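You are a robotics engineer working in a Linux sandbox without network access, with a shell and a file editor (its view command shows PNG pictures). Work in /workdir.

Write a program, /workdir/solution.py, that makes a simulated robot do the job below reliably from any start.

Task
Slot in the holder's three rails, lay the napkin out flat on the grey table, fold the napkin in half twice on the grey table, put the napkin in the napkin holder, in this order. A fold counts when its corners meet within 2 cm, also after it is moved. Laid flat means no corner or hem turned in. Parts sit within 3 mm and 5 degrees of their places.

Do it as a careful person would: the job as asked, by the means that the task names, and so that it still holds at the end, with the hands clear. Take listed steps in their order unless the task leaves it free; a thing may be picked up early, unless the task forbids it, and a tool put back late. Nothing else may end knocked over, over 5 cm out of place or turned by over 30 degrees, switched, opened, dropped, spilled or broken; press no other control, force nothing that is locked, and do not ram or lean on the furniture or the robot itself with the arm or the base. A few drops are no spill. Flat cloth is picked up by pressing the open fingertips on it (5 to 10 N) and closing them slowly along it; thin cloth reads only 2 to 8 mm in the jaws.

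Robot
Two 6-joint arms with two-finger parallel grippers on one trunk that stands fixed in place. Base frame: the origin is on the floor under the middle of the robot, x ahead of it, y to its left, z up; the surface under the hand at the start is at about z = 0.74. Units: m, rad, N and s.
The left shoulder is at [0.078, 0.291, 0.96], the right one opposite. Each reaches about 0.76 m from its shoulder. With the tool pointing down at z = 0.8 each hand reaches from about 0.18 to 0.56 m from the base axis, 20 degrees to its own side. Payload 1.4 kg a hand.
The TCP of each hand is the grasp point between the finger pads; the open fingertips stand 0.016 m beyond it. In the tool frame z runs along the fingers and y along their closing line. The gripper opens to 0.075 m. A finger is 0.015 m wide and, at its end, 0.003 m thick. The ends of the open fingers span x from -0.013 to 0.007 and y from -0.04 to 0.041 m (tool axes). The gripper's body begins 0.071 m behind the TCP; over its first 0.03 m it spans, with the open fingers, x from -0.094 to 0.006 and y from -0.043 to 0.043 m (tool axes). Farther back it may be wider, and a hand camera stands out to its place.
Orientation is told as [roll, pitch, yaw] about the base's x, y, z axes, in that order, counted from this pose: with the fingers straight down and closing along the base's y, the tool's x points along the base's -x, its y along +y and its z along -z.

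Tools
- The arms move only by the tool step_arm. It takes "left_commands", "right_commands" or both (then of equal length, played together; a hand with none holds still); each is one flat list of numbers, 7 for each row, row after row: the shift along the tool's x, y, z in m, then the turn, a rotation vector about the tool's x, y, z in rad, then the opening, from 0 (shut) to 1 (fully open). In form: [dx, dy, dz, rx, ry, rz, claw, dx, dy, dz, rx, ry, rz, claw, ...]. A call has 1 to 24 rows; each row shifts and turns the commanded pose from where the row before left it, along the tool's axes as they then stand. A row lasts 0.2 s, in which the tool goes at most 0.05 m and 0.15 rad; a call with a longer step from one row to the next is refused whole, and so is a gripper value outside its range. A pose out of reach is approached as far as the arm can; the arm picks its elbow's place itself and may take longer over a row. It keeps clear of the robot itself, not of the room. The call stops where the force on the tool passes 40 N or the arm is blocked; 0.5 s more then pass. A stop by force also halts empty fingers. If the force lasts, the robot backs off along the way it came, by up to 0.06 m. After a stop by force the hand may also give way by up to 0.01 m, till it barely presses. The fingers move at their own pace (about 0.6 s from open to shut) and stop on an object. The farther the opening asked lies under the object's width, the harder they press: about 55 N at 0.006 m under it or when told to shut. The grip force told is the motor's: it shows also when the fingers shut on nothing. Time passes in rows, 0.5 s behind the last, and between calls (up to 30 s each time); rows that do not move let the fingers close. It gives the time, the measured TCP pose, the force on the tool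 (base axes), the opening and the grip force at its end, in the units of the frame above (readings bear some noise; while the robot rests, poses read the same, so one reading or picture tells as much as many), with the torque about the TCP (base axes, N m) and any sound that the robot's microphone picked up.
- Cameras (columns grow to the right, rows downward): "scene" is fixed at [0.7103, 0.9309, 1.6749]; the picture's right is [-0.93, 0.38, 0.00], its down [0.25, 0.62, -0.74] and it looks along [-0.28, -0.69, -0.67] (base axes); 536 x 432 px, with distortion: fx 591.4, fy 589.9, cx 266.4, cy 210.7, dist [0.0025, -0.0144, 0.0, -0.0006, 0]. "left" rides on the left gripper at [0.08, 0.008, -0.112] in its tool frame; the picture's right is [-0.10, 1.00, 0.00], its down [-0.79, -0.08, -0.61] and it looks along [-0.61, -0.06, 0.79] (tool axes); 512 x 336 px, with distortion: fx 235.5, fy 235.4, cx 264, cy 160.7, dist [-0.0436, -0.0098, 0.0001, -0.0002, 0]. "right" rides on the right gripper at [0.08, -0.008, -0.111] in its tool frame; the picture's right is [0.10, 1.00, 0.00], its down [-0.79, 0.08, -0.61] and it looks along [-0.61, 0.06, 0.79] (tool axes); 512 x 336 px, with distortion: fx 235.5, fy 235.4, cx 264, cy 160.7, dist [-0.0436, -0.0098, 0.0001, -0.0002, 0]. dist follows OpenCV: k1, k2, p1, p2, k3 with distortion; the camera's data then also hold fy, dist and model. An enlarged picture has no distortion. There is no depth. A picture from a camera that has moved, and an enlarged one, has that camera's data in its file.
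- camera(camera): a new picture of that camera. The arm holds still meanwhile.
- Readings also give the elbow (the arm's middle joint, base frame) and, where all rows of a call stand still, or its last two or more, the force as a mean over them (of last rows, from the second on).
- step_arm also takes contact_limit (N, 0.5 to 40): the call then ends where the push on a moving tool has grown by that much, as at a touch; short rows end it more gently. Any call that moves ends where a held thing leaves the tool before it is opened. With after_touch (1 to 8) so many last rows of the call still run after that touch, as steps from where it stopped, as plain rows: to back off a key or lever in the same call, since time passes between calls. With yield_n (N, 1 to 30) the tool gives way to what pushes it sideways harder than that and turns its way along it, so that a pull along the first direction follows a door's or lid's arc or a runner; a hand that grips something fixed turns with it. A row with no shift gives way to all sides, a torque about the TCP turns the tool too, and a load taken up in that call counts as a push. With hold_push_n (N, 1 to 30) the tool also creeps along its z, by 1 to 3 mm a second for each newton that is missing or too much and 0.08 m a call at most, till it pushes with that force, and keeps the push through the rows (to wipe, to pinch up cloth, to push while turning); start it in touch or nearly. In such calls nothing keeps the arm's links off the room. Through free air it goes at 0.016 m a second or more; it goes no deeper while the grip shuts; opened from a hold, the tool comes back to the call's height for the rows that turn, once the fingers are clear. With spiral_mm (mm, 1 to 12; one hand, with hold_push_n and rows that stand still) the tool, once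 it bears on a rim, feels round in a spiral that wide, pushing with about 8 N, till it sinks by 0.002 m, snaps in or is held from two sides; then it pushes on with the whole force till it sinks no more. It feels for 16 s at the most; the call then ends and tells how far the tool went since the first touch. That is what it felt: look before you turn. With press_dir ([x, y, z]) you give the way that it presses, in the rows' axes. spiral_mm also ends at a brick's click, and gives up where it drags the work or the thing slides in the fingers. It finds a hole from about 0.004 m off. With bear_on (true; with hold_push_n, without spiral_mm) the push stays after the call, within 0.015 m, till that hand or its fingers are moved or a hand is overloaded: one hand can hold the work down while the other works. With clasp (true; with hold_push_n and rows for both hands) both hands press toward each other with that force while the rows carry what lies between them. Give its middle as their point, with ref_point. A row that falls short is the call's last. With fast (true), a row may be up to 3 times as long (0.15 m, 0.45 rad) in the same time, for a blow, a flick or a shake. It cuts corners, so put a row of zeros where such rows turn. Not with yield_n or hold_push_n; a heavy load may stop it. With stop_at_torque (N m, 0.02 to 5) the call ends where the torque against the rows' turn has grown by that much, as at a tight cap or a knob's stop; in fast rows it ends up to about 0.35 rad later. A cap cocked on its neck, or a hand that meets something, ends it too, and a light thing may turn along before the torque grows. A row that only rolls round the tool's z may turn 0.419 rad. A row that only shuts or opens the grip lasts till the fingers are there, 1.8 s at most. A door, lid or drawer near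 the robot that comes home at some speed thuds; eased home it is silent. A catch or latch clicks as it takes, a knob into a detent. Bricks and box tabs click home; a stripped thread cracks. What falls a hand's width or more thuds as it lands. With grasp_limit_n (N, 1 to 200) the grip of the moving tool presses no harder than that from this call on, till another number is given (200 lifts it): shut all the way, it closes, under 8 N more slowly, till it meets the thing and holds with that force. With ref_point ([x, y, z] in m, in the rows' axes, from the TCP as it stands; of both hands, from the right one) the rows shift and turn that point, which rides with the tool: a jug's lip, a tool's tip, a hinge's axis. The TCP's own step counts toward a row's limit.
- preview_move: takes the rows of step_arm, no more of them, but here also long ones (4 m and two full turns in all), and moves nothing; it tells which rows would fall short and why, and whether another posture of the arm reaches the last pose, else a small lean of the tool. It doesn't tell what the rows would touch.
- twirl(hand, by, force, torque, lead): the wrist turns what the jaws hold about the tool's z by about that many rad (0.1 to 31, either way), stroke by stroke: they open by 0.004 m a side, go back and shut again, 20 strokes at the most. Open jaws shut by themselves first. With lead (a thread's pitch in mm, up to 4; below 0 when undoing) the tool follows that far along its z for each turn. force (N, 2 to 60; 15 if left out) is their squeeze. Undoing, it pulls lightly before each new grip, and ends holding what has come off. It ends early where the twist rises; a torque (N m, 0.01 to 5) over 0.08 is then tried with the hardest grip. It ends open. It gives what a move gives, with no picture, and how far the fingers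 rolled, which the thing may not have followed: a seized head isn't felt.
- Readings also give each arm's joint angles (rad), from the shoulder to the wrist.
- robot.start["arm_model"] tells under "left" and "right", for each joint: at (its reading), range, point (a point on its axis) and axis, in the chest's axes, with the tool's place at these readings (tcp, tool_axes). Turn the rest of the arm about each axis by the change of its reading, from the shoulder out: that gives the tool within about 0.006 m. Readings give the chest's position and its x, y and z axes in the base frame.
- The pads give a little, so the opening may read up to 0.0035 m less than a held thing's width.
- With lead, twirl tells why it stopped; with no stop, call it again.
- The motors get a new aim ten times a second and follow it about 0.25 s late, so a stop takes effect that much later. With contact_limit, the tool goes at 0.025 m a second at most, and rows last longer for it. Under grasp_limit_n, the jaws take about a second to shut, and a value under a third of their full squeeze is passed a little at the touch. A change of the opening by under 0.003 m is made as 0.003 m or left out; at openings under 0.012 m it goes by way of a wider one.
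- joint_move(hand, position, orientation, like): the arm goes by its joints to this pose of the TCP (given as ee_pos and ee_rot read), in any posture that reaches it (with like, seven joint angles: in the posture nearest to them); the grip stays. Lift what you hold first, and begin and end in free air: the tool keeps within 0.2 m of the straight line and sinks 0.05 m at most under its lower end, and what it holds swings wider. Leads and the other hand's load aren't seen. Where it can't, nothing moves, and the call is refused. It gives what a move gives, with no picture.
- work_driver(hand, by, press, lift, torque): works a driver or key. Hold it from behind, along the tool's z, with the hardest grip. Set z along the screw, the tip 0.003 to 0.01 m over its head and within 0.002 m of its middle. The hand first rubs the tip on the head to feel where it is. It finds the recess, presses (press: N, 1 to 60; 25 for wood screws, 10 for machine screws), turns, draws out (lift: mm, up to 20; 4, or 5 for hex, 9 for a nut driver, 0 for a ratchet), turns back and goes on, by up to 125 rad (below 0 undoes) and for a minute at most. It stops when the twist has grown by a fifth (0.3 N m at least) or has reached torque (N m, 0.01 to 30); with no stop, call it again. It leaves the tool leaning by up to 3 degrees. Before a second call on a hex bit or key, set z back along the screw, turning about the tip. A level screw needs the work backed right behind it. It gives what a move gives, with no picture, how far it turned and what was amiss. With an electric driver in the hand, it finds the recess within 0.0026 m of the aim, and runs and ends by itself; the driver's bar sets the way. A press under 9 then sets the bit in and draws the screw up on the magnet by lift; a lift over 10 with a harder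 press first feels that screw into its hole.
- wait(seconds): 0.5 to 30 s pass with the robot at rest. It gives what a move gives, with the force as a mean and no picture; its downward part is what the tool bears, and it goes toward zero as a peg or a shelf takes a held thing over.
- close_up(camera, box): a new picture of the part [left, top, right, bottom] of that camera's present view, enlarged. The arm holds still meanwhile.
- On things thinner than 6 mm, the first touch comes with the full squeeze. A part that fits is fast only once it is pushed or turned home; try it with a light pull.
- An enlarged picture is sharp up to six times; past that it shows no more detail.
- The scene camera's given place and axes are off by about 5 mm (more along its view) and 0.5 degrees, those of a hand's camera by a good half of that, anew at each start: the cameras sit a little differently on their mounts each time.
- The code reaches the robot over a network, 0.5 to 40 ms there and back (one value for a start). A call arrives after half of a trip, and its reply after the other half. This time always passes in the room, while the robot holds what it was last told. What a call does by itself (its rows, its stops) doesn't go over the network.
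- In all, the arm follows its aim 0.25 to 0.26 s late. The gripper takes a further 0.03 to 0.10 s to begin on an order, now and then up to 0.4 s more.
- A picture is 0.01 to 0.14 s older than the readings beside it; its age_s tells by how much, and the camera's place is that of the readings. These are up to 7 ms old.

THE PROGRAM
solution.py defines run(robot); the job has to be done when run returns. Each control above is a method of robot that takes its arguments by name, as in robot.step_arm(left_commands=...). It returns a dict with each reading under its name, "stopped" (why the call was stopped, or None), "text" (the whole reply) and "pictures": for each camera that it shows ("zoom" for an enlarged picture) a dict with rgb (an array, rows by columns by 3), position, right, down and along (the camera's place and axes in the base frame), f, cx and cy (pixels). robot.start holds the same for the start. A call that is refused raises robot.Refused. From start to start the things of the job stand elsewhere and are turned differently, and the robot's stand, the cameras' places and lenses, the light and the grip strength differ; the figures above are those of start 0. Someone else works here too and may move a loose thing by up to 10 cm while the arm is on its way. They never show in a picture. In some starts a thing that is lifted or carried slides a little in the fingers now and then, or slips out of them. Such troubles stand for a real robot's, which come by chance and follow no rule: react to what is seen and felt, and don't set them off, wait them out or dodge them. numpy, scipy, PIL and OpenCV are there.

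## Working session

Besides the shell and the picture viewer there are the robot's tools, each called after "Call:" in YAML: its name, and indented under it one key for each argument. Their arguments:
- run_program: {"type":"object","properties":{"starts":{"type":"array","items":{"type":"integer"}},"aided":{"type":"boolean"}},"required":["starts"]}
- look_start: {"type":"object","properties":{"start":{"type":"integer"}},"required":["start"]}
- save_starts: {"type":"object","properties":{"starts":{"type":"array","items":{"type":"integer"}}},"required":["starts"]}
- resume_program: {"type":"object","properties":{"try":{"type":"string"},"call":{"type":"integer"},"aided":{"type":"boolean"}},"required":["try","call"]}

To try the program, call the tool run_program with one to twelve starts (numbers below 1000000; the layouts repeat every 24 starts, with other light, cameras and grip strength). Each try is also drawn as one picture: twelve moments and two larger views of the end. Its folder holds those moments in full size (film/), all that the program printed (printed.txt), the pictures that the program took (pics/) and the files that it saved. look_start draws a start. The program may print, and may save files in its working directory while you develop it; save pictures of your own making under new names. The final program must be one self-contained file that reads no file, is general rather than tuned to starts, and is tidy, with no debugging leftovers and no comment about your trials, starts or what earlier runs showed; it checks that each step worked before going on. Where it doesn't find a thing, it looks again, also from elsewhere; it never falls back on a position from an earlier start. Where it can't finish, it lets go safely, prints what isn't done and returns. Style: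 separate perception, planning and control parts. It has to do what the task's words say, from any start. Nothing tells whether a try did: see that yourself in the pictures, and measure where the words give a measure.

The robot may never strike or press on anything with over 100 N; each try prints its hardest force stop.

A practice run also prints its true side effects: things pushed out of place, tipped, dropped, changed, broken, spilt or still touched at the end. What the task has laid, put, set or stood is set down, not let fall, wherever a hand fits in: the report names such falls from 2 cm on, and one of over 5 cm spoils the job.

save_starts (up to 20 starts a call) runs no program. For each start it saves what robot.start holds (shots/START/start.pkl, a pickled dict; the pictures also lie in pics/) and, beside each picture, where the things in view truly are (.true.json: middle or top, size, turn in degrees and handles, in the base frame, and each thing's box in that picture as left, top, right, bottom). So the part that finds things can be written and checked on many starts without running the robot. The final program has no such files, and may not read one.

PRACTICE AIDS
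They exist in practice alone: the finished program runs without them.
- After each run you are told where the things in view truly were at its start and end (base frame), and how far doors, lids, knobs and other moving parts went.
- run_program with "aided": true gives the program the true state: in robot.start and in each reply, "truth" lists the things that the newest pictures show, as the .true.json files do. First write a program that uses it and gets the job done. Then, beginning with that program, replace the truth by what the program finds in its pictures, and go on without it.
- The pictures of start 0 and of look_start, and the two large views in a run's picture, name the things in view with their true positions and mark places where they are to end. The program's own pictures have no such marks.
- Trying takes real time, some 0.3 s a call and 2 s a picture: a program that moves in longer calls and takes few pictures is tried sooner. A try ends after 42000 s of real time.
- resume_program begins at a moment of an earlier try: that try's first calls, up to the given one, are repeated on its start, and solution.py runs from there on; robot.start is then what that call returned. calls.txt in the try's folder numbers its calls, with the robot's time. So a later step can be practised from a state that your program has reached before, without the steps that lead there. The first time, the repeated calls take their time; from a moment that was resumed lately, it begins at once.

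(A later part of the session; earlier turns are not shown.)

```bash
cd /workdir && cat parts/p45* parts/p34* parts/p90* exp.py exp_full.py expc.py
```

```text
# =============================================================================
# Planning: the folds
# =============================================================================

HALF_SIDE = NAPKIN_SIDE / 2
AHEAD, LEFT = direction(0.0), direction(np.pi / 2)


def half_place(holder):
    """Where the halved napkin is to lie for both hands to reach its near end: x runs along it, y from its crease to its hems."""
    corner = [0.39, min(holder.p[1] - np.interp(holder.p[0], (0.45, 0.49), (0.205, 0.17)), 0.02), TABLE_Z]
    return flat_pose(corner, -0.55) @ Pose([HALF_SIDE, -HALF_SIDE / 2, 0.0])


class CreasePoses:
    """The poses of hands that hold the first crease, on its way from the pinched line to its place.

    The frames' x point at the hems. BITE is how far the cloth reaches up between the fingers."""

    BITE = 0.02

    def __init__(self, left, right, place):
        self.end = place @ flat_pose([0.0, -HALF_SIDE / 2, 0.0], np.pi / 2)
        self.line = flat_pose(at_height((left.tip + right.tip) / 2, TABLE_Z + 0.012), heading(left.tip - right.tip) - np.pi / 2)
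        self.holds = {arm: self.line.inverse() @ tip_pose(at_height(arm.tip, (arm.goal @ FINGERTIP)[2]), arm.pose.R) for arm in (left, right)}

    def station(self, arm, back, height, tilt=0.5):
        """The hand so far before the end and so high, its fingers pointing at the hems by as near to tilt as they can."""
        poses = [self.end @ Pose([self.BITE + back, 0.0, height], rot([0.0, -each, 0.0])) @ self.holds[arm]
                 for each in sorted(np.arange(-4, 12) * 0.1, key=lambda other: abs(other - tilt))]
        return next((pose for pose in poses if can_hold(arm, pose)), poses[0])

    def path(self, arm):
        """Up till both halves hang free, and then back and down so that they trail."""
        free = HALF_SIDE - 0.028
        top = self.station(arm, free + 0.12, free + 0.042)
        return ([arching(self.line @ self.holds[arm], top, part, up) for part, up in ((0.0, 0.35), (0.15, 0.7), (0.4, 1.0), (0.7, 1.0), (1.0, 1.0))],
                [self.station(arm, *where) for where in ((free - 0.03, free - 0.015), (0.012, 0.025), (-0.003, 0.012))])


def scoop_pose(lower_tip, way, roll, opening, lean=1.04):
    """A hand that points this way with one finger over the other, as flat as the table lets it.

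    At no roll the camera is on its left, and roll takes it down."""
    axes = tool_axes(way - np.pi / 2 + roll, lean * direction(way))
    return tip_pose(np.asarray(lower_tip) + (opening / 2 + 0.002) * np.sign(axes[2, 1]) * axes[:, 1], axes)


class HemPoses:
    """The hands' poses for the second fold, in the frame of the halved napkin's near open corner.

    The right hand takes the end of the crease and lifts it. The left one straddles the hem where that hangs steeply,
    runs along it to the corner and takes both layers by their faces. Together they turn the hem over like a page."""

    CREASE = flat_pose([0.034, -HALF_SIDE, 0.0], np.pi / 2)
    HOLD = CREASE @ [0.028, 0.0, 0.0]
    ENTRY, GRIP = HOLD + [0.0, 0.018, 0.022], np.array([0.012, -0.045, 0.009])

    @classmethod
    def lifting(cls, height, along, room):
        """The right hand with the crease, so high and so far along the hem; room, from 0 to 1, turns it out of the other's way."""
        return scoop_pose(cls.HOLD + [0.0, along, height], np.pi / 2 + 0.15 + 0.25 * room, -0.7 * room, 0.0, 1.04 + 0.16 * room)

    @classmethod
    def straddling(cls, back, aside=0.0):
        """The left hand so far before the place where it has the hanging hem between its fingers, and shifted along its jaws."""
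        pose = scoop_pose(cls.ENTRY, -0.15, 0.89, JAW_TRAVEL)
        jaws = pose.R[:, 1]
        return pose.shifted(aside * jaws - back * unit(AHEAD - jaws[0] * jaws))

    @staticmethod
    def carrying(arm, tip, pitch=0.0, opening=0.0):
        """A hand that holds the hem from its side, with its lower fingertip at tip; pitch points the cloth down."""
        return scoop_pose(tip, -0.5 if arm.side > 0 else np.pi / 2 + 0.15, 0.0, opening).turned(pitch * LEFT, np.asarray(tip))


def cloth_across(view, point, across):
    """From where to where the cloth crosses the line through this point. None if it does not."""
    steps = np.arange(-70, 71) * 0.001
    cloth = steps[ndimage.binary_opening(view.sample(view.purple, view.project(point + steps[:, None] * across)) > 0.12, np.ones(2))]
    return cloth[[0, -1]] if len(cloth) else None


def hems_beside(sight, frame):
    """How far the cloth reaches to either side along this frame's x. None if one of its ends does not show."""
    x, y, _ = np.moveaxis(frame.inverse() @ TABLE_CHART.points(sight.z), -1, 0)
    rim = x[sight.rim & (np.abs(y) < 0.012) & (np.abs(x) > 0.08) & (np.abs(x) < 0.19)]
    ends = [rim[rim < 0], rim[rim > 0]]
    return np.array([np.median(end) for end in ends]) if min(map(len, ends)) > 3 else None


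def corner_on_finger(view, frame, height):
    """The corner that hangs over the left hand's lower finger at about this height, in the hem's frame. None if none shows."""
    rows, columns = np.nonzero(ndimage.binary_opening(view.purple > 0.14, np.ones((3, 3))))
    local = frame.inverse() @ view.on_level(np.c_[columns, rows], TABLE_Z + height)
    local = local[(np.abs(local[:, :2] - (0.0, -0.01)) < 0.06).all(axis=1)]
    return local[np.argsort(local[:, 0] - 0.7 * local[:, 1])[:5]].mean(axis=0) if len(local) > 500 else None


def lower_hem(sight, frame, before):
    """The frame of the hem that lies on the table near this one, from the outline up to so far along x. None if it is not there."""
    points = TABLE_CHART.points(sight.z)[sight.rim]
    local = frame.inverse() @ points
    near = (local[:, 0] > -0.08) & (local[:, 0] < before) & (np.abs(local[:, 1] + 0.07) < 0.15)
    if near.sum() < 30:
        return None
    corner = Pose(points[near][(local[near, 0] - local[near, 1]).argmin()], frame.R)
    sheet = Sheet(corner @ Pose([HALF_SIDE, -HALF_SIDE / 2, 0.0]), HALVED).fitted(points[near])
    return flat_pose(at_height(sheet.at(-1, 1), TABLE_Z), sheet.frame.yaw) if norm(sheet.at(-1, 1) - corner.p) < 0.025 else None


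# =============================================================================
# The job: from start to end
# =============================================================================

def stow_napkin(bench):
    """Lays the napkin flat, folds it twice and puts it in the holder. Starts over where a step goes wrong."""
    folder = Folder(bench)
    for _ in range(4):
        sheet = Spreader(bench).lay_flat()
        for step in (folder.halve, folder.quarter, folder.put_in_holder):
            sheet = sheet and step(sheet)
            if sheet: checkpoint(bench, f'{step.__name__}_{DEV["calls"]}')  #DEV
        if sheet is not None:
            return
    raise Halt("the napkin does not lie folded in the holder")


def stand_clear(bench):
    """Lowers what a hand still holds to the table, lets go of it, and takes both hands out of the way."""
    hands = ClothHands(bench)
    for arm in hands.holding():
        bench.rig.go(arm, arm.goal.shifted((TABLE_Z + 0.01 - arm.tip[2]) * UP), speed=0.01, free=False)
        hands.let_go([arm])
    bench.rest(bench.arms)


def run(robot):
    robot = Counted(robot); DEV['limit'] = 9000; DEV['truth'] = robot.start.get('truth')  #DEV
    bench = Bench(robot)
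    try:
        bench.find_holder()
        RailFitter(bench).fit_all()
        stow_napkin(bench)
    except (Halt, robot.Refused) as trouble:
        print(f"Not done: {trouble}.")
    else:
        print("Done: the rails are slotted in and the folded napkin lies in the holder.")
    stand_clear(bench)
import glob
@guarded
def run(robot):
    b,extra=restore(Bench,robot,glob.glob(f'/workdir/runs/061_start{start_number()}/ck_flat_*.pkl')[0]); DEV['limit']=600; DEV['judge']=lambda *a:True
    f=Folder(b); s=b.check_sheet(flat_pose(Spreader(b).place(.44,0),0),SPREAD)
    s=f.halve(s); checkpoint(b,'half')
    if s: s=f.quarter(s); checkpoint(b,'quarter')
    if s: log('PUT',f.put_in_holder(s))
def run(robot):
    DEV['limit']=1800; DEV['truth']=robot.start.get('truth'); b=Bench(Counted(robot)); k=start_number()
    def judge(b,sheet,layers):
        DEV['peep']=False; t=truth('napkin')
        if not t: return False
        c=corners_true(); sides=np.linalg.norm(c-np.roll(c,1,0),axis=1); gaps=np.sort(np.linalg.norm(c[:,None]-c[None],axis=-1)[np.triu_indices(4,1)])
        if layers>1:
            DEV['tag']=f'surveyL{layers:.0f}'; b.survey(sheet.frame.p)
            return gaps[1]<.025 if layers==2 else gaps[-1]<.035
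        return t[0]['lies_open']>=.96 and sides.min()>.317
    DEV['judge']=judge
    try:
        b.find_holder(); checkpoint(b,'cal'); RailFitter(b).fit_all(); checkpoint(b,'rails')
        for _ in range(3):
            f=Folder(b); q=f.fold_twice(Spreader(b).lay_flat())
            if q is not None: log('DONE',f.put_in_holder(q)); break
    except KeyboardInterrupt: log('watchdog')
    except Halt as e: log('HALT',e)
    except Exception:
        import traceback; log('ERROR',traceback.format_exc())
def scoop_axes(psi,th,side): return tool_axes(psi+side*np.pi/2,th*direction(psi))
def low_pose(low,axes,opening):
    up=axes[:,1]*np.sign(axes[2,1]); return tip_pose(low+(opening/2+0.003)*up,axes)
def guarded(f):
    def run(robot):
        try: f(robot)
        except KeyboardInterrupt: log('watchdog')
        except Exception:
            import traceback; log('ERROR',traceback.format_exc())
    return run
```

```bash
cd /workdir && cat parts/p00* parts/p05* parts/p60* parts/p70*
```

```text
"""Builds the napkin holder, spreads the napkin, folds it twice and puts it in the holder."""

import copy
import itertools

import cv2
import numpy as np
from scipy import ndimage
from scipy.spatial.transform import Rotation

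HANDS = ("left", "right")
TABLE_Z, TABLE_BEFORE = 0.74, 0.29
NEAREST_X = 0.21
STAND_FRONT, STAND_Z, STAND_HALF = 0.16, 0.82, 0.03

# The holder, measured from the middle of its underside.
BASE_HALF, BASE_TOP = 0.127, 0.008
MIRROR_HALF = 0.104
POST_AT, POST_HALF, POST_TOP = 0.115, 0.010, 0.038
CHEEK_TOP = 0.0275
PEARL_Z, PEARL_RADIUS = 0.0445, 0.007
PEARLS = np.array([[x, y, PEARL_Z] for x in (-POST_AT, POST_AT) for y in (-POST_AT, POST_AT)])

RAIL_LENGTH, RAIL_WIDTH, RAIL_HEIGHT = 0.208, 0.012, 0.024
RAIL_HALF = np.array([RAIL_LENGTH, RAIL_WIDTH, RAIL_HEIGHT]) / 2
LYING_HALF = RAIL_HALF[[0, 2, 1]]
DEBUG = {}  #DEV

JAW_TRAVEL = 0.075
FINGERTIP = np.array([-0.003, 0.0, 0.016])
FINGER_SHAPE = ((0.005, 0, 0.016), (0.005, 0.003, 0.016), (-0.010, 0, 0.016), (0.015, 0.016, -0.05),
                (0.017, 0.019, -0.069), (-0.05, 0, -0.069), (0.0, 0.019, -0.075))

NAPKIN_SIDE = 0.33
SPREAD, HALVED, QUARTERED = (NAPKIN_SIDE / np.array(parts) for parts in ((2, 2), (2, 4), (4, 4)))
import sys, os, time, pickle  #DEV
np.set_printoptions(precision=4, suppress=True, linewidth=190)  #DEV
DEV = dict(pics=[], t0=time.time(), file=None, truth=None, tag='')  #DEV
def log(*a):  #DEV
    if DEV['file'] is None: DEV['file'] = open('log.txt', 'a', buffering=1) if '/runs/' in os.getcwd() else sys.stdout  #DEV
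    print(*a, file=DEV['file'])  #DEV
def record(rig, camera, picture, reply, view):  #DEV
    watch()  #DEV
    DEV['truth'] = reply.get('truth', DEV['truth']); n = len(DEV['pics']); DEV['pics'].append(n)  #DEV
    os.makedirs('rec', exist_ok=True)  #DEV
    pic = dict(picture); pic['rgb'] = cv2.imencode('.png', picture['rgb'][..., ::-1])[1]  #DEV
    pickle.dump(dict(pic=pic, cam=camera, tag=DEV['tag'], grey=rig.grey[camera], truth=reply.get('truth'), fingers=np.packbits(view.fingers), cal=(view.pose.p, view.pose.R), tools={h: (a.pose.p, a.pose.R) for h, a in rig.arms.items()}, qs={h: a.q for h, a in rig.arms.items()}, lead={h: a.lead for h, a in rig.arms.items()}, lag={h: a.aim_q - a.q for h, a in rig.arms.items()}, r={k: v for k, v in rig.reply.items() if k not in ('pictures', 'text', 'truth')}), open(f'rec/{n:03d}.pkl', 'wb'))  #DEV
    log(f'  pic {n} {camera} {DEV["tag"]}')  #DEV
def trace(rig, chunks):  #DEV
    watch()  #DEV
    for l in rig.reply['text'].splitlines():  #DEV
        if not l.startswith(('left_', 'right_', 'time_s', 'chest', 'left joints allow', 'right joints allow', 'truth', 'stops so far')): log('    TEXT', l[:300])  #DEV
    for a, c in chunks.items(): log(f"    t={rig.reply['time_s']:.1f} real={time.time()-DEV['t0']:.0f} {a.name[0]} n={len(c)} tip={(a.tip*1000).round(1)} miss={(a.miss*1000).round(1)} rot={np.degrees(rotvec(a.goal.R@a.pose.R.T)).round(1)} lag={((a.aim_q-a.q)*1000).round(0)} F={rig.reply[a.name+'_wrist_force']} w={a.width} gf={a.squeeze} {rig.reply['stopped'] or ''}")  #DEV
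def truth(name): return [t for t in DEV['truth'] if t['name'] == name]  #DEV
def start_number(): return int(os.getcwd().split('start')[-1].split('_')[0])  #DEV
DEV['limit'] = 1500  #DEV
def watch():  #DEV
    if '/runs/' in os.getcwd() and time.time() - DEV['t0'] > DEV['limit']: raise KeyboardInterrupt('watchdog')  #DEV
class Counted:  #DEV
    def __init__(s, robot, n=0): s.r = robot; s.start = robot.start; s.Refused = robot.Refused; DEV['calls'] = n  #DEV
    def __getattr__(s, k):  #DEV
        def f(**kw): r = getattr(s.r, k)(**kw); DEV['calls'] += 1; return r  #DEV
        return f  #DEV
def checkpoint(b, name, **extra):  #DEV
    c = b.calibration; d = dict(start=b.rig.robot.start, calls=DEV['calls'], state=c.state, spread=c.spread, reply={k: v for k, v in b.rig.reply.items() if k != 'pictures'}, slotted=[(p.p, p.R) for p in b.slotted], extra=extra, arms={h: {k: getattr(a, k) for k in ('aim_q', 'goal_q', 'lead', 'push', 'opening', 'motors')} for h, a in b.rig.arms.items()})  #DEV
    pickle.dump(d, open(f'ck_{name}.pkl', 'wb')); log('CHECKPOINT', name, 'call', DEV['calls'])  #DEV
def restore(cls, robot, file):  #DEV
    DEV['t0'] = time.time(); d = pickle.load(open(file, 'rb')); r = Counted(robot, d['calls']); r.start = d['start']; b = cls(r)  #DEV
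    b.calibration = c = Calibration(b.arms, Pose()); c.state, c.spread = d['state'], d['spread']; b.rig.read(d['reply']); b.slotted = [Pose(*p) for p in d['slotted']]  #DEV
    for h, a in b.rig.arms.items():  #DEV
        a.__dict__.update(d['arms'][h]); a.calibrate(c.state[c.part[a]][:6], c.state[c.part[a]][6:])  #DEV
    return b, d['extra']  #DEV
def napkin_truth(tag=''):  #DEV
    for t in (truth('napkin') if DEV['truth'] else [])[:1]:  #DEV
        oc = np.array(t['own_corners']); log('NAPKIN', tag, 'open', t['lies_open'], 'top', t['top_z'], (oc * 1000).round().astype(int).tolist(), 'sides', (np.linalg.norm(oc - np.roll(oc, 1, 0), axis=1) * 1000).round())  #DEV
def rail_truth(rail, holder):  #DEV
    if not DEV['truth']: return  #DEV
    H = [t for t in truth('napkin holder') if 'centre' in t]; R = truth('rhinestone rail')  #DEV
    if not H or not R: return log('    truth: none')  #DEV
    H = flat_pose(at_height(H[0]['centre'], TABLE_Z), np.radians(H[0]['yaw'] + 90)); mine = holder.inverse() @ rail  #DEV
    t = min(R, key=lambda t: norm(H.inverse() @ t['centre'] - mine.p))  #DEV
    log('    truth: rail', ((H.inverse() @ t['centre']) * 1000).round(), 'yaw', t['yaw'], 'tilt', t['tilt'], t['foot_top_z'], 'believed', (mine.p * 1000).round(1), round(np.degrees(mine.yaw), 1), 'holder', H.p[:2], round(np.degrees(H.yaw)))  #DEV
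def rails_truth():  #DEV
    H = [t for t in truth('napkin holder') if 'centre' in t] if DEV['truth'] else []  #DEV
    if not H: return None  #DEV
    H = flat_pose(at_height(H[0]['centre'], TABLE_Z), np.radians(H[0]['yaw'] + 90))  #DEV
    return [((H.inverse() @ t['centre']) * 1000).round().astype(int).tolist() + [t['tilt']] for t in truth('rhinestone rail')]  #DEV
def zoom(rig, tag, point, reach=.2): DEV['tag'] = tag; rig.zoom(np.array(point), reach); napkin_truth(tag)  #DEV
def corners_true(): t = truth('napkin') if DEV['truth'] else []; return np.array(t[0]['own_corners']) if t else None  #DEV
def fold_truth(tag):  #DEV
    c = corners_true()  #DEV
    if c is not None: log(tag, 'xy gaps', np.sort(np.linalg.norm(c[:, None, :2] - c[None, :, :2], axis=-1)[np.triu_indices(4, 1)] * 1000).round())  #DEV
def peep(rig, tag, arms):  #DEV
    if DEV.get('peep') or not arms: DEV['tag'] = tag; [rig.look(c) for c in [a.name for a in arms] or ['scene']]  #DEV
def corner_ids(grips):  #DEV
    c = corners_true(); d = [np.linalg.norm((c - g.corner.point)[:, :2], axis=1) for g in grips] if c is not None else []  #DEV
    return ''.join(str(e.argmin()) if e.min() < .03 else 'abcd'[e.argmin()] if e.min() < .07 else '-' for e in d)  #DEV
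def hold_hem(grips): return all(grip.at_corner and abs(wrap(tool_yaw(grip.pose) - heading(grip.hem), np.pi)) < 0.4 for grip in grips)  #DEV
def hem_shot(rig, frames, tag):  #DEV
    f = frames[rig.left]; zoom(rig, 'z-' + tag, f @ [.1, -.08, .03], .16); DEV['tag'] = tag  #DEV
    if corners_true() is not None: log('HEM', tag, rig.left.width, rig.right.width, (f.inverse() @ np.array([*corners_true(), rig.left.tip, rig.right.tip]) * 1000).round().astype(int).tolist())  #DEV


# =============================================================================
# Control: the arms
# =============================================================================

class Halt(Exception):
    """A step that cannot be finished."""


class Arm:
    """One arm's readings and commands.

    goal is where the tool is meant to be. The pose that the robot is told, aim, leads it by
    what the joints' friction takes, and by what a wanted push on the work takes."""

    BEHIND = np.array([-10, -27, -13, -16, -15, -18]) * 1e-3
    AHEAD = np.array([10, 20, 15, 13, 15, 18]) * 1e-3
    PLAY = np.array([3.2, 1.1, 0.0, 1.6, 2.5, 3.7]) * 1e-3
    STIFFNESS = np.array([80.0, 80.0, 80.0, 10.0, 10.0, 10.0])

    def __init__(self, name, start):
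        self.name, self.side = name, 1 if name == "left" else -1
        chest = Pose(start["chest position"], np.array(start["chest axes"]).T)
        self.told = self.chain = Chain(start["arm_model"][name], chest)
        tool = Pose(start[name + "_ee_pos"], Rotation.from_euler("xyz", start[name + "_ee_rot"]).as_matrix() @ FINGERS_DOWN)
        self.told_mount = self.mount = tool.inverse() @ View(start["pictures"][name]).pose
        self.opening, self.lead = JAW_TRAVEL, np.zeros(6)
        self.read(start)
        self.restart()

    def read(self, reply):
        self.motors = np.array(reply[self.name + "_joint angles"])[Chain.MOVING]
        self.width = reply[self.name + "_gripper_width"]
        self.squeeze = reply[self.name + "_gripper_force"]

    def read_camera(self, camera):
        """Takes the joint angles from the pose that is told with a picture."""
        tool, slopes = self.told.jacobian(self.motors)
        error = tool.error_to(camera @ self.told_mount.inverse())
        self.motors = self.motors + np.linalg.lstsq(slopes, error, rcond=1e-3)[0]

    def calibrate(self, offsets, mount):
        self.chain = self.told.offset_by(offsets)
        self.mount = self.told_mount.turned(mount[3:]).shifted(mount[:3])
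        self.goal = self.chain.forward(self.goal_q)

    @property
    def q(self):
        return self.motors - self.PLAY * np.clip(self.lead / self.AHEAD, -1, 1)

    @property
    def pose(self):
        return self.chain.forward(self.q)

    def restart(self):
        """Takes the command to lie where the arm is."""
        self.aim_q, self.lead, self.push = self.motors, np.zeros(6), np.zeros(3)
        self.stay()

    def stay(self):
        """Makes the place that the arm has got to its goal."""
        self.goal_q, self.goal = self.q, self.pose

    def advance(self, q, push):
        """Moves the goal on to these joint angles, and gives the aim that brings the arm there."""
        self.lead = np.clip(self.lead + 5 * (q - self.goal_q), self.BEHIND, self.AHEAD)
        (self.goal, slopes), self.goal_q, self.push = self.chain.jacobian(q), q, push
        return q + self.lead + slopes[:3].T @ push / self.STIFFNESS

    def stand_free(self):
        """Takes in that the arm stands in free air: the robot's command lies no farther off than friction allows."""
        self.aim_q = self.q + np.clip(self.aim_q - self.q, 1.6 * self.BEHIND, 1.6 * self.AHEAD)

    def trim(self):
        """The aim that takes out what is left of the error in free air."""
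        error = self.goal_q - self.q
        lag = np.clip(self.aim_q - self.q, 1.6 * self.BEHIND, 1.6 * self.AHEAD)
        lead = np.where(error > 0, np.maximum(lag, 0.8 * self.AHEAD), np.minimum(lag, 0.8 * self.BEHIND))
        self.lead = np.where(np.abs(error) > 0.0015, lead, lag - error)
        return self.goal_q + self.lead

    @property
    def tip(self):
        return self.pose @ FINGERTIP

    @property
    def miss(self):
        return self.goal @ FINGERTIP - self.tip


class Way:
    """A waypoint: the tool's pose, the jaws' opening and the force to push with. None keeps the pose or opening."""

    def __init__(self, pose=None, opening=None, push=(0.0, 0.0, 0.0), swing=False):
        self.pose, self.opening, self.push, self.swing = pose, opening, np.array(push, float), swing


class Rig:
    """The robot's arms and cameras."""

    def __init__(self, robot):
        self.robot = robot
        self.arms = {name: Arm(name, robot.start) for name in HANDS}
        self.left, self.right = self.arms["left"], self.arms["right"]
        self.grey = {name: View(picture).grey for name, picture in robot.start["pictures"].items()}
        self.scene = View(robot.start["pictures"]["scene"])
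        self.reply = robot.start

    def other(self, arm):
        return self.left if arm is self.right else self.right

    def read(self, reply):
        self.reply = reply
        for arm in self.arms.values():
            arm.read(reply)

    def look(self, camera, box=None):
        if box is None:
            reply = self.robot.camera(camera=camera)
        else:
            reply = self.robot.close_up(camera=camera, box=[int(v) for v in box])
        picture = reply["pictures"][camera if box is None else "zoom"]
        view = View(picture, self.grey[camera])
        if camera in self.arms:
            arm = self.arms[camera]
            arm.read_camera(view.pose)
            view.pose = arm.pose @ arm.mount
            view.mark_fingers(arm.pose, arm.width)
        for arm in self.arms.values():
            if arm.name != camera:
                view.mark_balls(arm.chain.body(arm.q))
        record(self, camera, picture, reply, view)  #DEV
        return view

    def zoom(self, point, reach):
        """An enlarged picture from the scene camera of the level square that reaches so far round the point."""
        pixels = self.scene.project(point + reach * np.array([[x, y, 0.0] for x in (-1, 1) for y in (-1, 1)]))
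        low = np.clip(pixels.min(axis=0), 0, self.scene.size - 41)
        return self.look("scene", np.r_[low, np.clip(pixels.max(axis=0), low + 40, self.scene.size - 1)])

    def move(self, *legs, speed=0.035, settle=0.0, free=True, **options):
        """Runs legs, each a dict from arm to Way, the arms in step. speed is in metres a row.

        With settle, it corrects the end till it is that near. A move in free air that falls short
        is tried once more. Tells whether it ran to its end."""
        tracks = {arm: [] for arm in self.arms.values() if any(arm in leg for leg in legs)}
        for number, leg in enumerate(legs):
            count = max(self.rows_for(arm, way, speed) for arm, way in leg.items())
            parts = np.arange(1, count + 1) / count
            if number == len(legs) - 1 and count > 1:
                parts = np.r_[parts[:-1], 1 - 0.3 / count, 1.0]
            for arm, track in tracks.items():
                track += self.track(arm, leg.get(arm, Way(push=arm.push)), parts)
        ends = {arm: Way(arm.goal, arm.opening) for arm in tracks}
        done = self.play(tracks, **options)
        if free and not done and not self.reply["stopped"]:
            done = self.move(ends, speed=speed, free=False)
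        if done and settle:
            self.settle(list(tracks), settle)
        return done

    def go(self, arm, pose=None, opening=None, push=(0.0, 0.0, 0.0), swing=False, **options):
        return self.move({arm: Way(pose, opening, push, swing)}, **options)

    def settle(self, arms, within, tries=3):
        for _ in range(tries):
            off = [arm for arm in arms if norm(arm.miss) > within or arm.goal.gap(arm.pose)[1] > 8 * within]
            if not off:
                return
            self.play({arm: [(arm.trim(), arm.opening)] for arm in off})

    @staticmethod
    def rows_for(arm, way, speed):
        q = arm.goal_q if way.pose is None else arm.chain.solve(way.pose, None if way.swing else arm.goal_q)[0]
        shift, turn = arm.goal.gap(arm.chain.forward(q))
        turn = max(turn, np.abs(q - arm.goal_q).max() * (1.0 if way.swing else 0.5))
        jaws = 0.0 if way.opening is None else abs(way.opening - arm.opening)
        return int(np.ceil(max(shift / speed, turn / min(0.13, 6 * speed), norm(way.push - arm.push) / 4,
                               jaws / speed if speed < 0.01 else 0.0, 0.5)))

    @staticmethod
    def track(arm, way, parts):
        """The aims and openings of one leg: straight, or by the joints if it is a swing."""
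        begin, begin_q, push, opening = arm.goal, arm.goal_q, arm.push, arm.opening
        end = begin if way.pose is None else way.pose
        end_q = arm.chain.solve(end)[0] if way.swing else None
        arm.opening = opening if way.opening is None else float(np.clip(way.opening, 0, JAW_TRAVEL))
        rows = []
        for part in parts:
            if way.swing:
                q = begin_q + part * (end_q - begin_q)
            else:
                q = arm.chain.solve(begin.toward(end, part), arm.goal_q)[0]
                if part == 1 and norm(arm.chain.forward(q) @ FINGERTIP - end @ FINGERTIP) > .004: log('UNREACHED', arm.name, end.p, arm.chain.forward(q).gap(end))  #DEV
            rows.append((arm.advance(q, push + part * (way.push - push)), opening + part * (arm.opening - opening)))
        return rows

    def play(self, tracks, **options):
        """Sends tracks of (aim, opening) as rows that keep to the robot's limits."""
        rows = {arm: [] for arm in tracks}
        last = {arm: arm.aim_q for arm in tracks}
        for aims in zip(*tracks.values()):
            gaps = [arm.told.forward(last[arm]).gap(arm.told.forward(q)) for arm, (q, _) in zip(tracks, aims)]
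            count = int(np.ceil(max(max(shift / 0.047, turn / 0.143, 0.5) for shift, turn in gaps)))
            for arm, (q, opening) in zip(tracks, aims):
                for before, after in zip(np.linspace(last[arm], q, count + 1), np.linspace(last[arm], q, count + 1)[1:]):
                    step = arm.told.forward(before).inverse() @ arm.told.forward(after)
                    rows[arm].append((after, [*step.p, *rotvec(step.R), opening / JAW_TRAVEL]))
                last[arm] = q
        for first in range(0, len(next(iter(rows.values()))), 24):
            chunks = {arm: rows[arm][first:first + 24] for arm in rows}
            self.read(self.robot.step_arm(**{arm.name + "_commands": [float(v) for _, row in chunk for v in row]
                                             for arm, chunk in chunks.items()}, **options))
            for arm, chunk in chunks.items():
                arm.aim_q = chunk[-1][0]
            trace(self, chunks)  #DEV
            if self.reply["stopped"]:
                for arm in chunks:
                    arm.restart()
                return False
            short = [arm for arm in chunks if arm.name + " hand out of reach" in self.reply["text"]]
            if short:
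                for arm in chunks:
                    self.resync(arm)
                return False
        return True

    def resync(self, arm):
        """Sets the robot's command to where the arm is, after rows that fell short."""
        arm.restart()
        try:
            self.read(self.robot.joint_move(hand=arm.name, position=self.reply[arm.name + "_ee_pos"],
                                            orientation=self.reply[arm.name + "_ee_rot"],
                                            like=self.reply[arm.name + "_joint angles"]))
            log('  RESYNC', arm.name, ((arm.aim_q - arm.motors) * 1000).round(), self.reply['time_s'], self.reply['text'][:200] if self.reply['stopped'] else '')  #DEV
        except self.robot.Refused:
            log('  RESYNC refused')  #DEV
            arm.stay()


# =============================================================================
# The job: looking round
# =============================================================================

class Bench:
    """The robot at the table: gets about, looks, and keeps track of the holder."""

    TRAVEL_Z = TABLE_Z + 0.11

    def __init__(self, robot):
        self.rig = Rig(robot)
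        self.arms = list(self.rig.arms.values())
        self.calibration = None
        self.slotted = []

    @property
    def holder(self):
        return self.calibration.holder

    @property
    def keep_out(self):
        """The part of the table's plan beyond the holder, where other pink things stand."""
        return TABLE_CHART.points(TABLE_Z)[..., 1] > self.holder.p[1] + BASE_HALF

    def travel(self, goals, opening=None, settle=0.0):
        """Takes the arms to these poses, rising clear of the table first. An arm that gets stuck draws off and tries again."""
        for _ in range(3):
            rise = {arm: Way(arm.goal.shifted((self.TRAVEL_Z - arm.tip[2]) * UP)) for arm in goals
                    if arm.tip[2] < self.TRAVEL_Z - 0.03}
            joints = {arm: arm.chain.solve(rise[arm].pose, arm.goal_q)[0] if arm in rise else arm.goal_q for arm in self.arms}
            idle = [arm for arm in self.arms if arm.tip[2] > self.TRAVEL_Z - 0.03 and arm.opening > 0]
            swings = [{arm: Way(pose, opening if arm in goals else None, swing=True) for arm, pose in stage.items()}
                      for stage in plan_route(joints, goals, idle)]
            done = self.rig.move(*([rise] if rise else []), *swings, speed=0.04, free=False)
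            if done or all(arm.pose.gap(pose)[0] < 0.03 and arm.pose.gap(pose)[1] < 0.2 for arm, pose in goals.items()):
                break
            log('  STUCK')  #DEV
            for arm in goals:
                room = at_height([0.36, 0.25 * arm.side], max(arm.tip[2], self.TRAVEL_Z))
                self.rig.go(arm, arm.goal.shifted(0.06 * unit(room - arm.tip)), free=False)
        for arm in goals:
            arm.stand_free()
        if settle:
            self.rig.settle(list(goals), settle)

    def rest(self, arms):
        away = {arm: rest_pose(arm) for arm in arms if norm(rest_pose(arm).p - arm.pose.p) > 0.03}
        if away:
            self.travel(away)

    def sight_holder(self, arm, view, anew=False):
        """Measures the holder in a hand's picture; anew, it may have been moved. Gives its pose in that picture, or None."""
        guess, score = spot_holder(view, self.holder)
        if score < 0.1:
            return None
        seen, agree, spread = fit_holder(view, guess, np.r_[[0.02] * 3, [0.08] * 3],
                                         rails=[guess @ place for place in self.slotted], pearls=PEARLS if anew else ())
        log(f'  holder {arm.name} score {score:.2f} agree {agree}', len(DEBUG.get('pearls', ())))  #DEV
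        if agree < (50 if anew else 90):
            return None
        if anew:
            self.calibration.forget_holder(seen)
        self.calibration.add_holder(arm, view, seen, spread)
        return seen

    def look_at_holder(self, arm, yaw=0.0):
        """Finds the holder again. Gives a picture of the whole of it, and its pose in that picture."""
        for turn in yaw + np.array([0.0, 0.0, 0.3, -0.3, 0.6]):
            pose = view_pose(arm, self.holder.p - 0.04 * direction(turn), turn, 0.36, 0.55)
            if pose is not None:
                self.travel({arm: pose}, JAW_TRAVEL)
                view, before = self.rig.look(arm.name), self.holder
                seen = self.sight_holder(arm, view, anew=True)
                if seen is not None and norm(self.holder.p - before.p) < 0.025:
                    return view, seen
        raise Halt("the holder was lost from sight")

    def find_holder(self):
        """Finds the holder, and learns from pictures of it where the hands truly are."""
        DEV['tag'] = 'cal'  #DEV
        self.rest(self.arms)
        holder, score = max((spot_holder(self.rig.look(camera)) for camera in ("scene",) + HANDS), key=lambda s: s[1])
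        if score < 0.15:
            raise Halt("the holder was not found")
        self.calibration = Calibration(self.arms, holder)
        for arm in (self.rig.right, self.rig.left):
            views = []
            for turn, height in ((0.0, 0.36), (1.3, 0.34), (0.7, 0.25), (-0.7, 0.25), (-1.4, 0.34)):
                pose = view_pose(arm, self.holder.p, heading(outward(arm, self.holder.p)) + turn * arm.side, height)
                if pose is not None:
                    self.travel({arm: pose})
                    views.append(self.rig.look(arm.name))
                    self.sight_holder(arm, views[-1])
            self.calibration.add_fingertips(arm, views)
            if arm is self.rig.right:
                self.rest([arm])
        log('CAL', (self.calibration.state * 1000).round(0))  #DEV

    def check_sheet(self, place, half):
        """The napkin as a sheet that is turned most like this place, if it lies as a rectangle of these half sizes; else None."""
        self.rest(self.arms)
        DEV['tag'] = 'z-check'  #DEV
        layers = np.prod(SPREAD / half)
        found = measure_sheet(Sight(self.rig.zoom(place.p, half[0] + 0.085), place.p[2] + 0.002 * layers - 0.001), half, place.yaw, self.keep_out)
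        napkin_truth(f'check{layers:.0f}'); fold_truth(f'GAPS{layers:.0f}')  #DEV
        if found is None:
            return None
        sheet, faults = found
        log('SHEET', (sheet.frame.p[:2] * 1000).round(), round(sheet.frame.yaw, 2), (sheet.half * 2000).round(), 'rim', np.sort(faults[np.isfinite(faults)] * 1000)[::-1][:5].round(), 'unseen', np.isnan(faults).sum(), 'place', (place.p[:2] * 1000).round(), round(place.yaw, 2))  #DEV
        if 'judge' in DEV: return Sheet(sheet.frame, half) if DEV['judge'](self, sheet, layers) else None  #DEV
        slack = 0.01 if layers == 1 else 0.02
        return Sheet(sheet.frame, half) if np.abs(sheet.half - half).max() < slack / 2 + 0.001 and not (faults > slack).any() else None

    def survey(self, near):
        """Looks at the napkin from both sides, and again where part of it was not seen."""
        rig, sights, napkin = self.rig, [], None
        goals = {arm: view_pose(arm, near + [0.0, 0.1 * arm.side, 0.0], -arm.side * np.pi / 2, 0.36, 0.5)
                 for arm in self.arms}
        for _ in range(5):
            goals = {arm: pose for arm, pose in goals.items() if pose is not None}
            if not goals:
                break
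            self.travel(goals, JAW_TRAVEL)
            sights += [Sight(rig.look(arm.name)) for arm in goals]
            napkin = Napkin(sights, self.keep_out)
            if not napkin.found or len(napkin.unseen) < 40:
                break
            gap = napkin.unseen[np.linalg.norm(napkin.unseen - napkin.unseen.mean(axis=0), axis=1).argmin()]
            arm = rig.left if gap[1] > 0.05 else rig.right
            self.rest([rig.other(arm)])
            goals = {arm: view_pose(arm, gap, heading(outward(arm, gap)), 0.35)}
        return napkin
```

```bash
cd /workdir && cat parts/p72* parts/p74*
```

```text
# =============================================================================
# The job: handling cloth
# =============================================================================

def tilted(pose, angle):
    """The pose with one finger lowered and the other raised."""
    return pose.turned(angle * unit(np.cross(pose.R[:, 1], UP)), pose @ FINGERTIP)


class ClothHands:
    """Pinches, lifts and lays the napkin."""

    PRESS = 8.0
    HOLDS = 0.0006

    def __init__(self, bench):
        self.bench, self.rig = bench, bench.rig

    def holding(self):
        return [arm for arm in self.bench.arms if arm.opening == 0 and arm.width > self.HOLDS]

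    def touch_down(self, poses):
        """Lowers the fingertips from just over the table onto it. Gives the poses at the height where they stand."""
        for depth in (0.006, 0.014):
            down = {arm: Way(pose.shifted(-depth * UP)) for arm, pose in poses.items()
                    if depth < 0.01 or arm.miss[2] > -0.003}
            if down and not self.rig.move(down, speed=0.006, free=False):
                break
        for arm in poses:
            arm.stay()
        return {arm: tip_pose(arm.tip, pose.R) for arm, pose in poses.items()}

    def rock(self, standing, on_table=()):
        """Presses the standing fingertips down, and rocks them till both bear."""
        self.rig.move(*[{arm: Way(tilted(pose, 0.01 * part), push=-self.PRESS * UP) for arm, pose in standing.items()}
                        for part in (1.0, 1.1, -1.0, -1.1, 0.0, 0.1)], speed=0.05, free=False)
        for arm in standing:
            log('  pressed', arm.name, ((arm.tip - standing[arm] @ FINGERTIP) * 1000).round(1), 'tilt %.1f' % np.degrees(arm.pose.R[2, 1]))  #DEV
            if arm in on_table:
                self.bench.calibration.add_touch(arm, TABLE_Z + 0.001)
            arm.stay()
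            arm.lead[:3] = 0.0

    def pinch(self, poses, opening, on_table=(), within=np.inf):
        """Presses the open fingertips on the cloth, within so much of their places, and shuts them. Gives the arms that hold none."""
        rig = self.rig
        if not rig.move({arm: Way(pose.shifted(0.015 * UP), opening) for arm, pose in poses.items()}, speed=0.025, settle=0.002):
            self.withdraw(poses)
            return list(poses)
        standing = self.touch_down(poses)
        slips = {arm: at_height(standing[arm].p - pose.p, 0.0) for arm, pose in poses.items()}
        log('  slips', {a.name: (s @ poses[a].R[:, 1] * 1000).round(1) for a, s in slips.items()})  #DEV
        if any(abs(slips[arm] @ pose.R[:, 1]) > within for arm, pose in poses.items()):
            rig.move({arm: Way(arm.goal.shifted(0.012 * UP)) for arm in poses}, speed=0.012)
            rig.move({arm: Way(pose.shifted(0.015 * UP - slips[arm])) for arm, pose in poses.items()}, speed=0.025, settle=0.002)
            standing = self.touch_down({arm: pose.shifted(-slips[arm]) for arm, pose in poses.items()})
            log('  slips', {a.name: ((standing[a].p - p.p) @ p.R[:, 1] * 1000).round(1) for a, p in poses.items()})  #DEV
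        self.rock(standing, on_table)
        ends = {arm: arm.goal for arm in poses}
        for press in self.PRESS * np.array([0.9, 0.4, 0.1, -0.1]):
            done = rig.move({arm: Way(end, 0.0, -press * UP) for arm, end in ends.items()},
                            *[{arm: Way(push=-(press - less) * UP) for arm in poses} for less in (0.4, 0.8)],
                            speed=0.009, free=False)
            if done and all(arm.squeeze > 30 or arm.width < self.HOLDS for arm in poses):
                break
        rig.move({arm: Way(arm.goal.shifted(0.012 * UP)) for arm in poses}, speed=0.012)
        peep(rig, 'shut', poses)  #DEV
        log('  widths', {a.name: a.width for a in poses}, opening)  #DEV
        return [arm for arm in poses if arm not in self.holding()]

    def unpinch(self, arms, opening):
        """Undoes a pinch: the fingertips press the cloth flat again as they open."""
        self.rig.move({arm: Way(arm.goal.shifted(-0.012 * UP), push=-4.0 * UP) for arm in arms},
                      {arm: Way(opening=opening, push=-4.2 * UP) for arm in arms}, speed=0.009, free=False)
        self.withdraw(arms)

    def withdraw(self, arms):
        for arm in arms:
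            arm.stay()
        self.rig.move({arm: Way(arm.goal.shifted(0.015 * UP)) for arm in arms},
                      {arm: Way(backed_off(arm.goal.shifted(0.04 * UP), 0.04)) for arm in arms}, speed=0.025)

    def let_go(self, arms, opening=0.04):
        self.rig.move({arm: Way(arm.goal.shifted(0.001 * UP), opening) for arm in arms},
                      *[{arm: Way(arm.goal.shifted(rise * UP)) for arm in arms} for rise in (0.002, 0.004)], speed=0.025)
        self.withdraw(arms)

    def draw_out(self, poses, ahead):
        """Sets pinches down at these poses and opens them under pressure, so that the finger ahead draws the pleat flat."""
        rig = self.rig
        rig.move({arm: Way(pose.shifted(0.006 * UP)) for arm, pose in poses.items()}, speed=0.012, free=False)
        standing = self.touch_down(poses)
        peep(rig, 'stood', poses)  #DEV
        rig.move(*[{arm: Way(pose.turned(0.03 * np.cross(UP, ahead), pose @ FINGERTIP).shifted(opening / 2 * ahead), opening, pull * ahead - 5 * UP)
                    for arm, pose in standing.items()} for opening, pull in ((0.0, 1.5), (0.05, 2.0))], speed=0.009, free=False)
        peep(rig, 'half', poses); log('  drawn', {a.name: ((a.tip - p @ FINGERTIP) @ ahead * 1000).round(1).item() for a, p in standing.items()})  #DEV
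        self.rock({arm: tip_pose(arm.tip, pose.R) for arm, pose in poses.items()})
        rig.move({arm: Way(arm.goal.shifted(0.01 * ahead), JAW_TRAVEL, -0.8 * self.PRESS * UP) for arm in poses}, speed=0.009, free=False)
        peep(rig, 'drawn', poses)  #DEV
        self.withdraw(poses)

    def slide(self, spots, motion):
        """Presses the open fingertips on one of these spots, and slides the cloth by a motion. Tells whether a hand could."""
        plan = plan_slide(self.bench.arms, spots, motion, self.bench.holder)
        log('SLIDE', plan and (plan[0].name, (plan[1][0] @ FINGERTIP).round(3), (plan[1][-1] @ FINGERTIP).round(3), round(motion.yaw, 2)))  #DEV
        if plan is None:
            return False
        arm, poses = plan
        self.bench.rest([self.rig.other(arm)])
        self.bench.travel({arm: hovering(poses[0])}, 0.065)
        self.rig.go(arm, poses[0].shifted(0.015 * UP), speed=0.025, settle=0.003)
        self.rock(self.touch_down({arm: poses[0]}))
        slip = arm.tip - poses[0] @ FINGERTIP
        self.rig.move(*[{arm: Way(pose.shifted(slip), push=-6.0 * UP)} for pose in poses[1:]], speed=0.012, free=False)
        self.withdraw([arm])
        return True

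    @staticmethod
    def abreast(yaws, middle, across, span, tilt=0.0):
        """The leg that holds the hands so far apart about a middle; across points to the left hand.

        tilt leans the fingers away from the robot. They lean toward each other as the span and the arms' reach need it."""
        leg = {}
        for arm, yaw in yaws.items():
            tip = middle + arm.side * span / 2 * across
            lean = np.clip(max(4 * (0.28 - span), 9 * (norm((tip - arm.chain.base)[:2]) - 0.485)), 0.0, 0.6)
            leg[arm] = Way(tip_pose(tip, rot(-tilt * across) @ tool_axes(yaw, -arm.side * lean * across)))
        return leg

    def stretch(self, yaws, middle, across, span, most):
        """Draws the hands apart till the cloth between them is taut. Gives that span."""
        left, right = self.rig.left, self.rig.right
        reached = (left.tip - right.tip) @ across
        while span < most and len(self.holding()) == 2:
            span, before = min(span + 0.015, most), reached
            self.rig.move(self.abreast(yaws, middle, across, span), speed=0.015, free=False)
            reached = (left.tip - right.tip) @ across
            log(f'  stretch {span:.3f} reached {reached:.3f}', left.width, right.width)  #DEV
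            if reached < span - 0.014 or reached < min(span - 0.006, before + 0.008):
                return reached - 0.004
        return span


class Spreader:
    """Lays the napkin out flat: takes two corners, lets it hang from them and draws it down on the table.

    A pinched hem keeps a curl toward its underside, and lands open only when that side comes up. So the hems are taken
    in turn, and every other round turns the napkin over."""

    HANG, FREE = 0.32, NAPKIN_SIDE - Grip.CREST - 0.031
    FULL_SPAN = 0.285
    ACROSS = direction(np.pi / 2)
    ROUNDS = 40

    def __init__(self, bench, shun=()):
        self.bench, self.rig, self.hands = bench, bench.rig, ClothHands(bench)
        self.shun, self.turn_over, self.slides = list(shun), False, 0

    def lay_flat(self):
        """Gives the napkin as a sheet, once it lies flat."""
        bench, best, stale, stacked = self.bench, 0.0, 0, bool(self.shun)
        for _ in range(self.ROUNDS):
            DEV['round'] = _  #DEV
            sheet = bench.check_sheet(Pose(self.middle), SPREAD)
            if sheet is not None:
                checkpoint(bench, f'flat_{DEV["calls"]}')  #DEV
                return sheet
            DEV['tag'] = f'survey{_}'  #DEV
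            napkin = bench.survey(self.middle)
            checkpoint(bench, f'round_{DEV["calls"]}')  #DEV
            if napkin is None or not napkin.found:
                raise Halt("the napkin was not found")
            share = napkin.area / NAPKIN_SIDE ** 2
            best, stale = (share, 0) if share > best + 0.04 else (best, stale + 1)
            log(f'AREA {share:.2f}')  #DEV
            afresh = stale > (5 if best < 0.75 else 11)
            self.try_once(napkin, Grip.NARROW if share < 0.62 and (stale % 2 or stacked) else Grip.WIDE, afresh)
            best, stacked = best * (not afresh), stacked and self.slides > 0
            stale -= self.slides > 0
        raise Halt("the napkin is not laid out flat")

    @property
    def near(self):
        """How far ahead the near hem is to lie, for the left hand to reach the far one."""
        x, y, _ = self.bench.holder.p
        return max(np.interp(y, (0.15, 0.2), (0.22, 0.245)), x - TABLE_BEFORE + 0.008)

    @property
    def middle(self):
        return self.place(self.near + NAPKIN_SIDE / 2, 0.0)

    def place(self, x, height, width=NAPKIN_SIDE):
        """The middle of a hem that lies across the table, beside the holder."""
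        return np.array([x, min(self.bench.holder.p[1] - BASE_HALF - 0.04, 0.04) - max(width, NAPKIN_SIDE) / 2, TABLE_Z + height])

    def aim(self, grips):
        """Hovers over the grips and finds their tips again from close by. Tells whether the cloth is still there."""
        self.bench.travel({grip.arm: hovering(grip.pose) for grip in grips}, JAW_TRAVEL)
        DEV['tag'] = 'hover'  #DEV
        for grip in grips:
            sight = Sight(self.rig.look(grip.arm.name))
            region = np.linalg.norm(TABLE_CHART.points(TABLE_Z) - grip.point, axis=-1) < 0.06
            near = [corner for corner in sight.corners(region)
                    if norm(corner.point - grip.corner.point) < 0.04 and corner.inward @ grip.corner.inward > 0.6]
            corner = min(near, key=lambda c: c.flaw + 50 * norm(c.point - grip.corner.point), default=None)
            if corner is not None and corner.flaw < 3.5:
                log('  re-aim', grip.arm.name, ((corner.point - grip.corner.point) * 1000).round(), f'{grip.corner.flaw:.1f} -> {corner.flaw:.1f}')  #DEV
                corner.flaw = min(corner.flaw, grip.corner.flaw)
                grip.corner = corner
            if not grip.place(sight.cloth | ~sight.known & region, self.bench.holder):
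                return False
        return True

    def take(self, grips):
        """Pinches the cloth at the grips. Gives those that hold it."""
        empty = grips
        for tilt in (0.0, 0.02, -0.02):
            if not empty or not self.aim(empty):
                break
            arms = self.hands.pinch({grip.arm: tilted(grip.pose, tilt) for grip in empty}, grips[0].opening,
                                    [grip.arm for grip in empty if grip.corner.flaw < 1.8])
            empty = [grip for grip in empty if grip.arm in arms]
        return [grip for grip in grips if grip not in empty]

    def tow(self, arm):
        """Lets the napkin hang from one hand and lays it down across the table."""
        first, last = self.place(0.42, self.HANG) + 0.1 * self.ACROSS, self.place(0.42, 0.015) - 0.2 * self.ACROSS
        if arm is self.rig.left:
            first[1], last[1] = max(last[1], -0.22), first[1] + 0.03
        yaw = np.clip(tool_yaw(arm.goal), *np.sort([-1.6 * arm.side, 0.6 * arm.side]))
        self.rig.go(arm, arm.goal.shifted(max(0.0, TABLE_Z + 0.1 - arm.tip[2]) * UP))
        self.bench.rest([self.rig.other(arm)])
        self.bench.travel({arm: carry_pose(first, yaw)})
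        self.rig.go(arm, carry_pose(last, yaw), speed=0.03)
        self.hands.let_go([arm], 0.04)

    def hang(self, grips, top):
        """Lifts both grips till the hem hangs across at top, and draws it taut. Gives the hands' yaws and span."""
        rig, hands = self.rig, self.hands
        begin = {grip.arm: tool_yaw(grip.pose) for grip in grips}
        yaws = {grip.arm: begin[grip.arm] + wrap(-grip.arm.side * np.pi / 2 - heading(grip.hem)) for grip in grips}
        line, middle = rig.left.tip - rig.right.tip, at_height((rig.left.tip + rig.right.tip) / 2, TABLE_Z + 0.12)
        span = min(norm(line) - 0.005, 0.33)
        rig.move({arm: Way(arm.goal.shifted(0.08 * UP)) for arm in yaws},
                 *[hands.abreast({arm: begin[arm] + part * (yaws[arm] - begin[arm]) for arm in yaws}, middle + part * (top - middle),
                                 direction(heading(line) + part * wrap(np.pi / 2 - heading(line))), span + part * max(0.0, 0.18 - span))
                   for part in (0.25, 0.5, 0.75, 1.0)], speed=0.03)
        span = hands.stretch(yaws, top, self.ACROSS, max(span, 0.18), 0.4)
        zoom(rig, 'z-hang', top - 0.15 * UP, 0.2); log(f'HANG span {span:.3f} yaws {np.round(list(yaws.values()), 2)}')  #DEV
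        return yaws, span

    def draw_down(self, yaws, span, stations):
        """Takes both hands through stations of x, height and tilt. Tells whether they still hold the napkin."""
        if len(self.hands.holding()) == 2:
            self.rig.move(*[self.hands.abreast(yaws, self.place(x, height, span + 0.025), self.ACROSS, span, tilt)
                            for x, height, tilt in stations], speed=0.025, free=False)
        return len(self.hands.holding()) == 2

    def lay(self, grips, sense):
        """Draws the hanging napkin down on the table, away from the robot (sense 1) or toward it (-1).

        Gives where each hand landed, or None if one lost it."""
        if sense > 0:
            first, last, tilt = 0.205, self.near + self.FREE, 0.0
        else:
            first, last, tilt = self.near + 0.41, self.near + NAPKIN_SIDE - self.FREE - 0.03 * self.turn_over, 0.8
        yaws, span = self.hang(grips, self.place(first + 0.08 * sense, self.HANG))
        touched = (last - sense * (self.FREE - 0.03), self.FREE - 0.015, 0.7 * tilt)
        stations = [(first, self.FREE + 0.04, tilt), (first, self.FREE + 0.02, tilt), *np.linspace(touched, (last, 0.012, 0.45 * sense), 5)]
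        if not self.draw_down(yaws, span, stations):
            return None
        ends, ahead = {arm: at_height(arm.tip, TABLE_Z) for arm in yaws}, sense * direction(0.0)
        poses = {arm: pinch_pose(arm, end + 0.04 * ahead, yaws[arm], 0.14, self.bench.holder)[0] for arm, end in ends.items()}
        if self.turn_over or None in poses.values() or not self.FULL_SPAN < span < NAPKIN_SIDE:
            log('  let go', [p is None for p in poses.values()])  #DEV
            self.hands.let_go(list(yaws))
        else:
            DEV['peep'] = 'judge' in DEV; peep(self.rig, 'landed', yaws); log('FIX')  #DEV
            self.hands.draw_out({arm: pose.shifted(-0.035 * ahead) for arm, pose in poses.items()}, ahead)
            DEV['peep'] = False  #DEV
        return ends

    def try_once(self, napkin, opening, afresh):
        """Takes the napkin up and lays it down again; afresh, by one corner alone. Slides it nearer first where that pays."""
        bench, holder = self.bench, self.bench.holder
        hems = [] if afresh else likely_hems(napkin, self.shun)
        cost, grips = choose_grips(napkin, hems, bench.arms, holder, opening)
        log('  hems', [(round(c, 1), a.point[:2].round(2).tolist(), b.point[:2].round(2).tolist()) for c, a, b in hems[:3]], round(cost, 1))  #DEV
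        if hems and cost > hems[0][0] + 1.2 and self.slides < 2:
            motion = bring_within_reach(napkin, *hems[0][1:], holder)
            if self.hands.slide(napkin.spots(unit(motion @ napkin.centre - napkin.centre)), motion):
                self.shun, self.slides = [(motion @ place, cost) for place, cost in self.shun], self.slides + 1
                return
        grips, self.slides = grips or choose_tow(napkin, bench.arms, holder, opening, self.shun), 0
        if not grips:
            raise Halt("the napkin lies out of reach")
        sense = 1 if len(grips) == 2 and trails_near(grips, napkin) != self.turn_over else -1
        log('GRIPS', [(g.corner.point[:2].round(3).tolist(), round(g.corner.flaw, 1), round(float(g.cost), 2)) for g in grips], f"{'away' if sense > 0 else 'toward'}{'f' * self.turn_over}{'n' * (opening < .05)}{'*' * (len(grips) == 2 and hold_hem(grips))}:{corner_ids(grips)}")  #DEV
        bench.rest([self.rig.other(grips[0].arm)] if len(grips) == 1 else [])
        held = self.take(grips)
        if len(held) < len(grips) and (not held or napkin.area > 0.4 * NAPKIN_SIDE ** 2):
            log('TAKE failed')  #DEV
            for grip in held:
                self.hands.unpinch([grip.arm], opening)
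            self.shun += [(grip.corner.point, 1.5) for grip in grips if grip not in held]
            return
        ends = self.lay(held, sense) if len(held) == 2 else None
        if ends is not None:
            self.shun, self.turn_over = [(end + [0.03 * sense, 0.0, 0.0], 2.0) for end in ends.values()], not self.turn_over
            return
        for arm in self.hands.holding():
            log('TOW')  #DEV
            self.tow(arm)
        self.shun, self.turn_over = [], False
```

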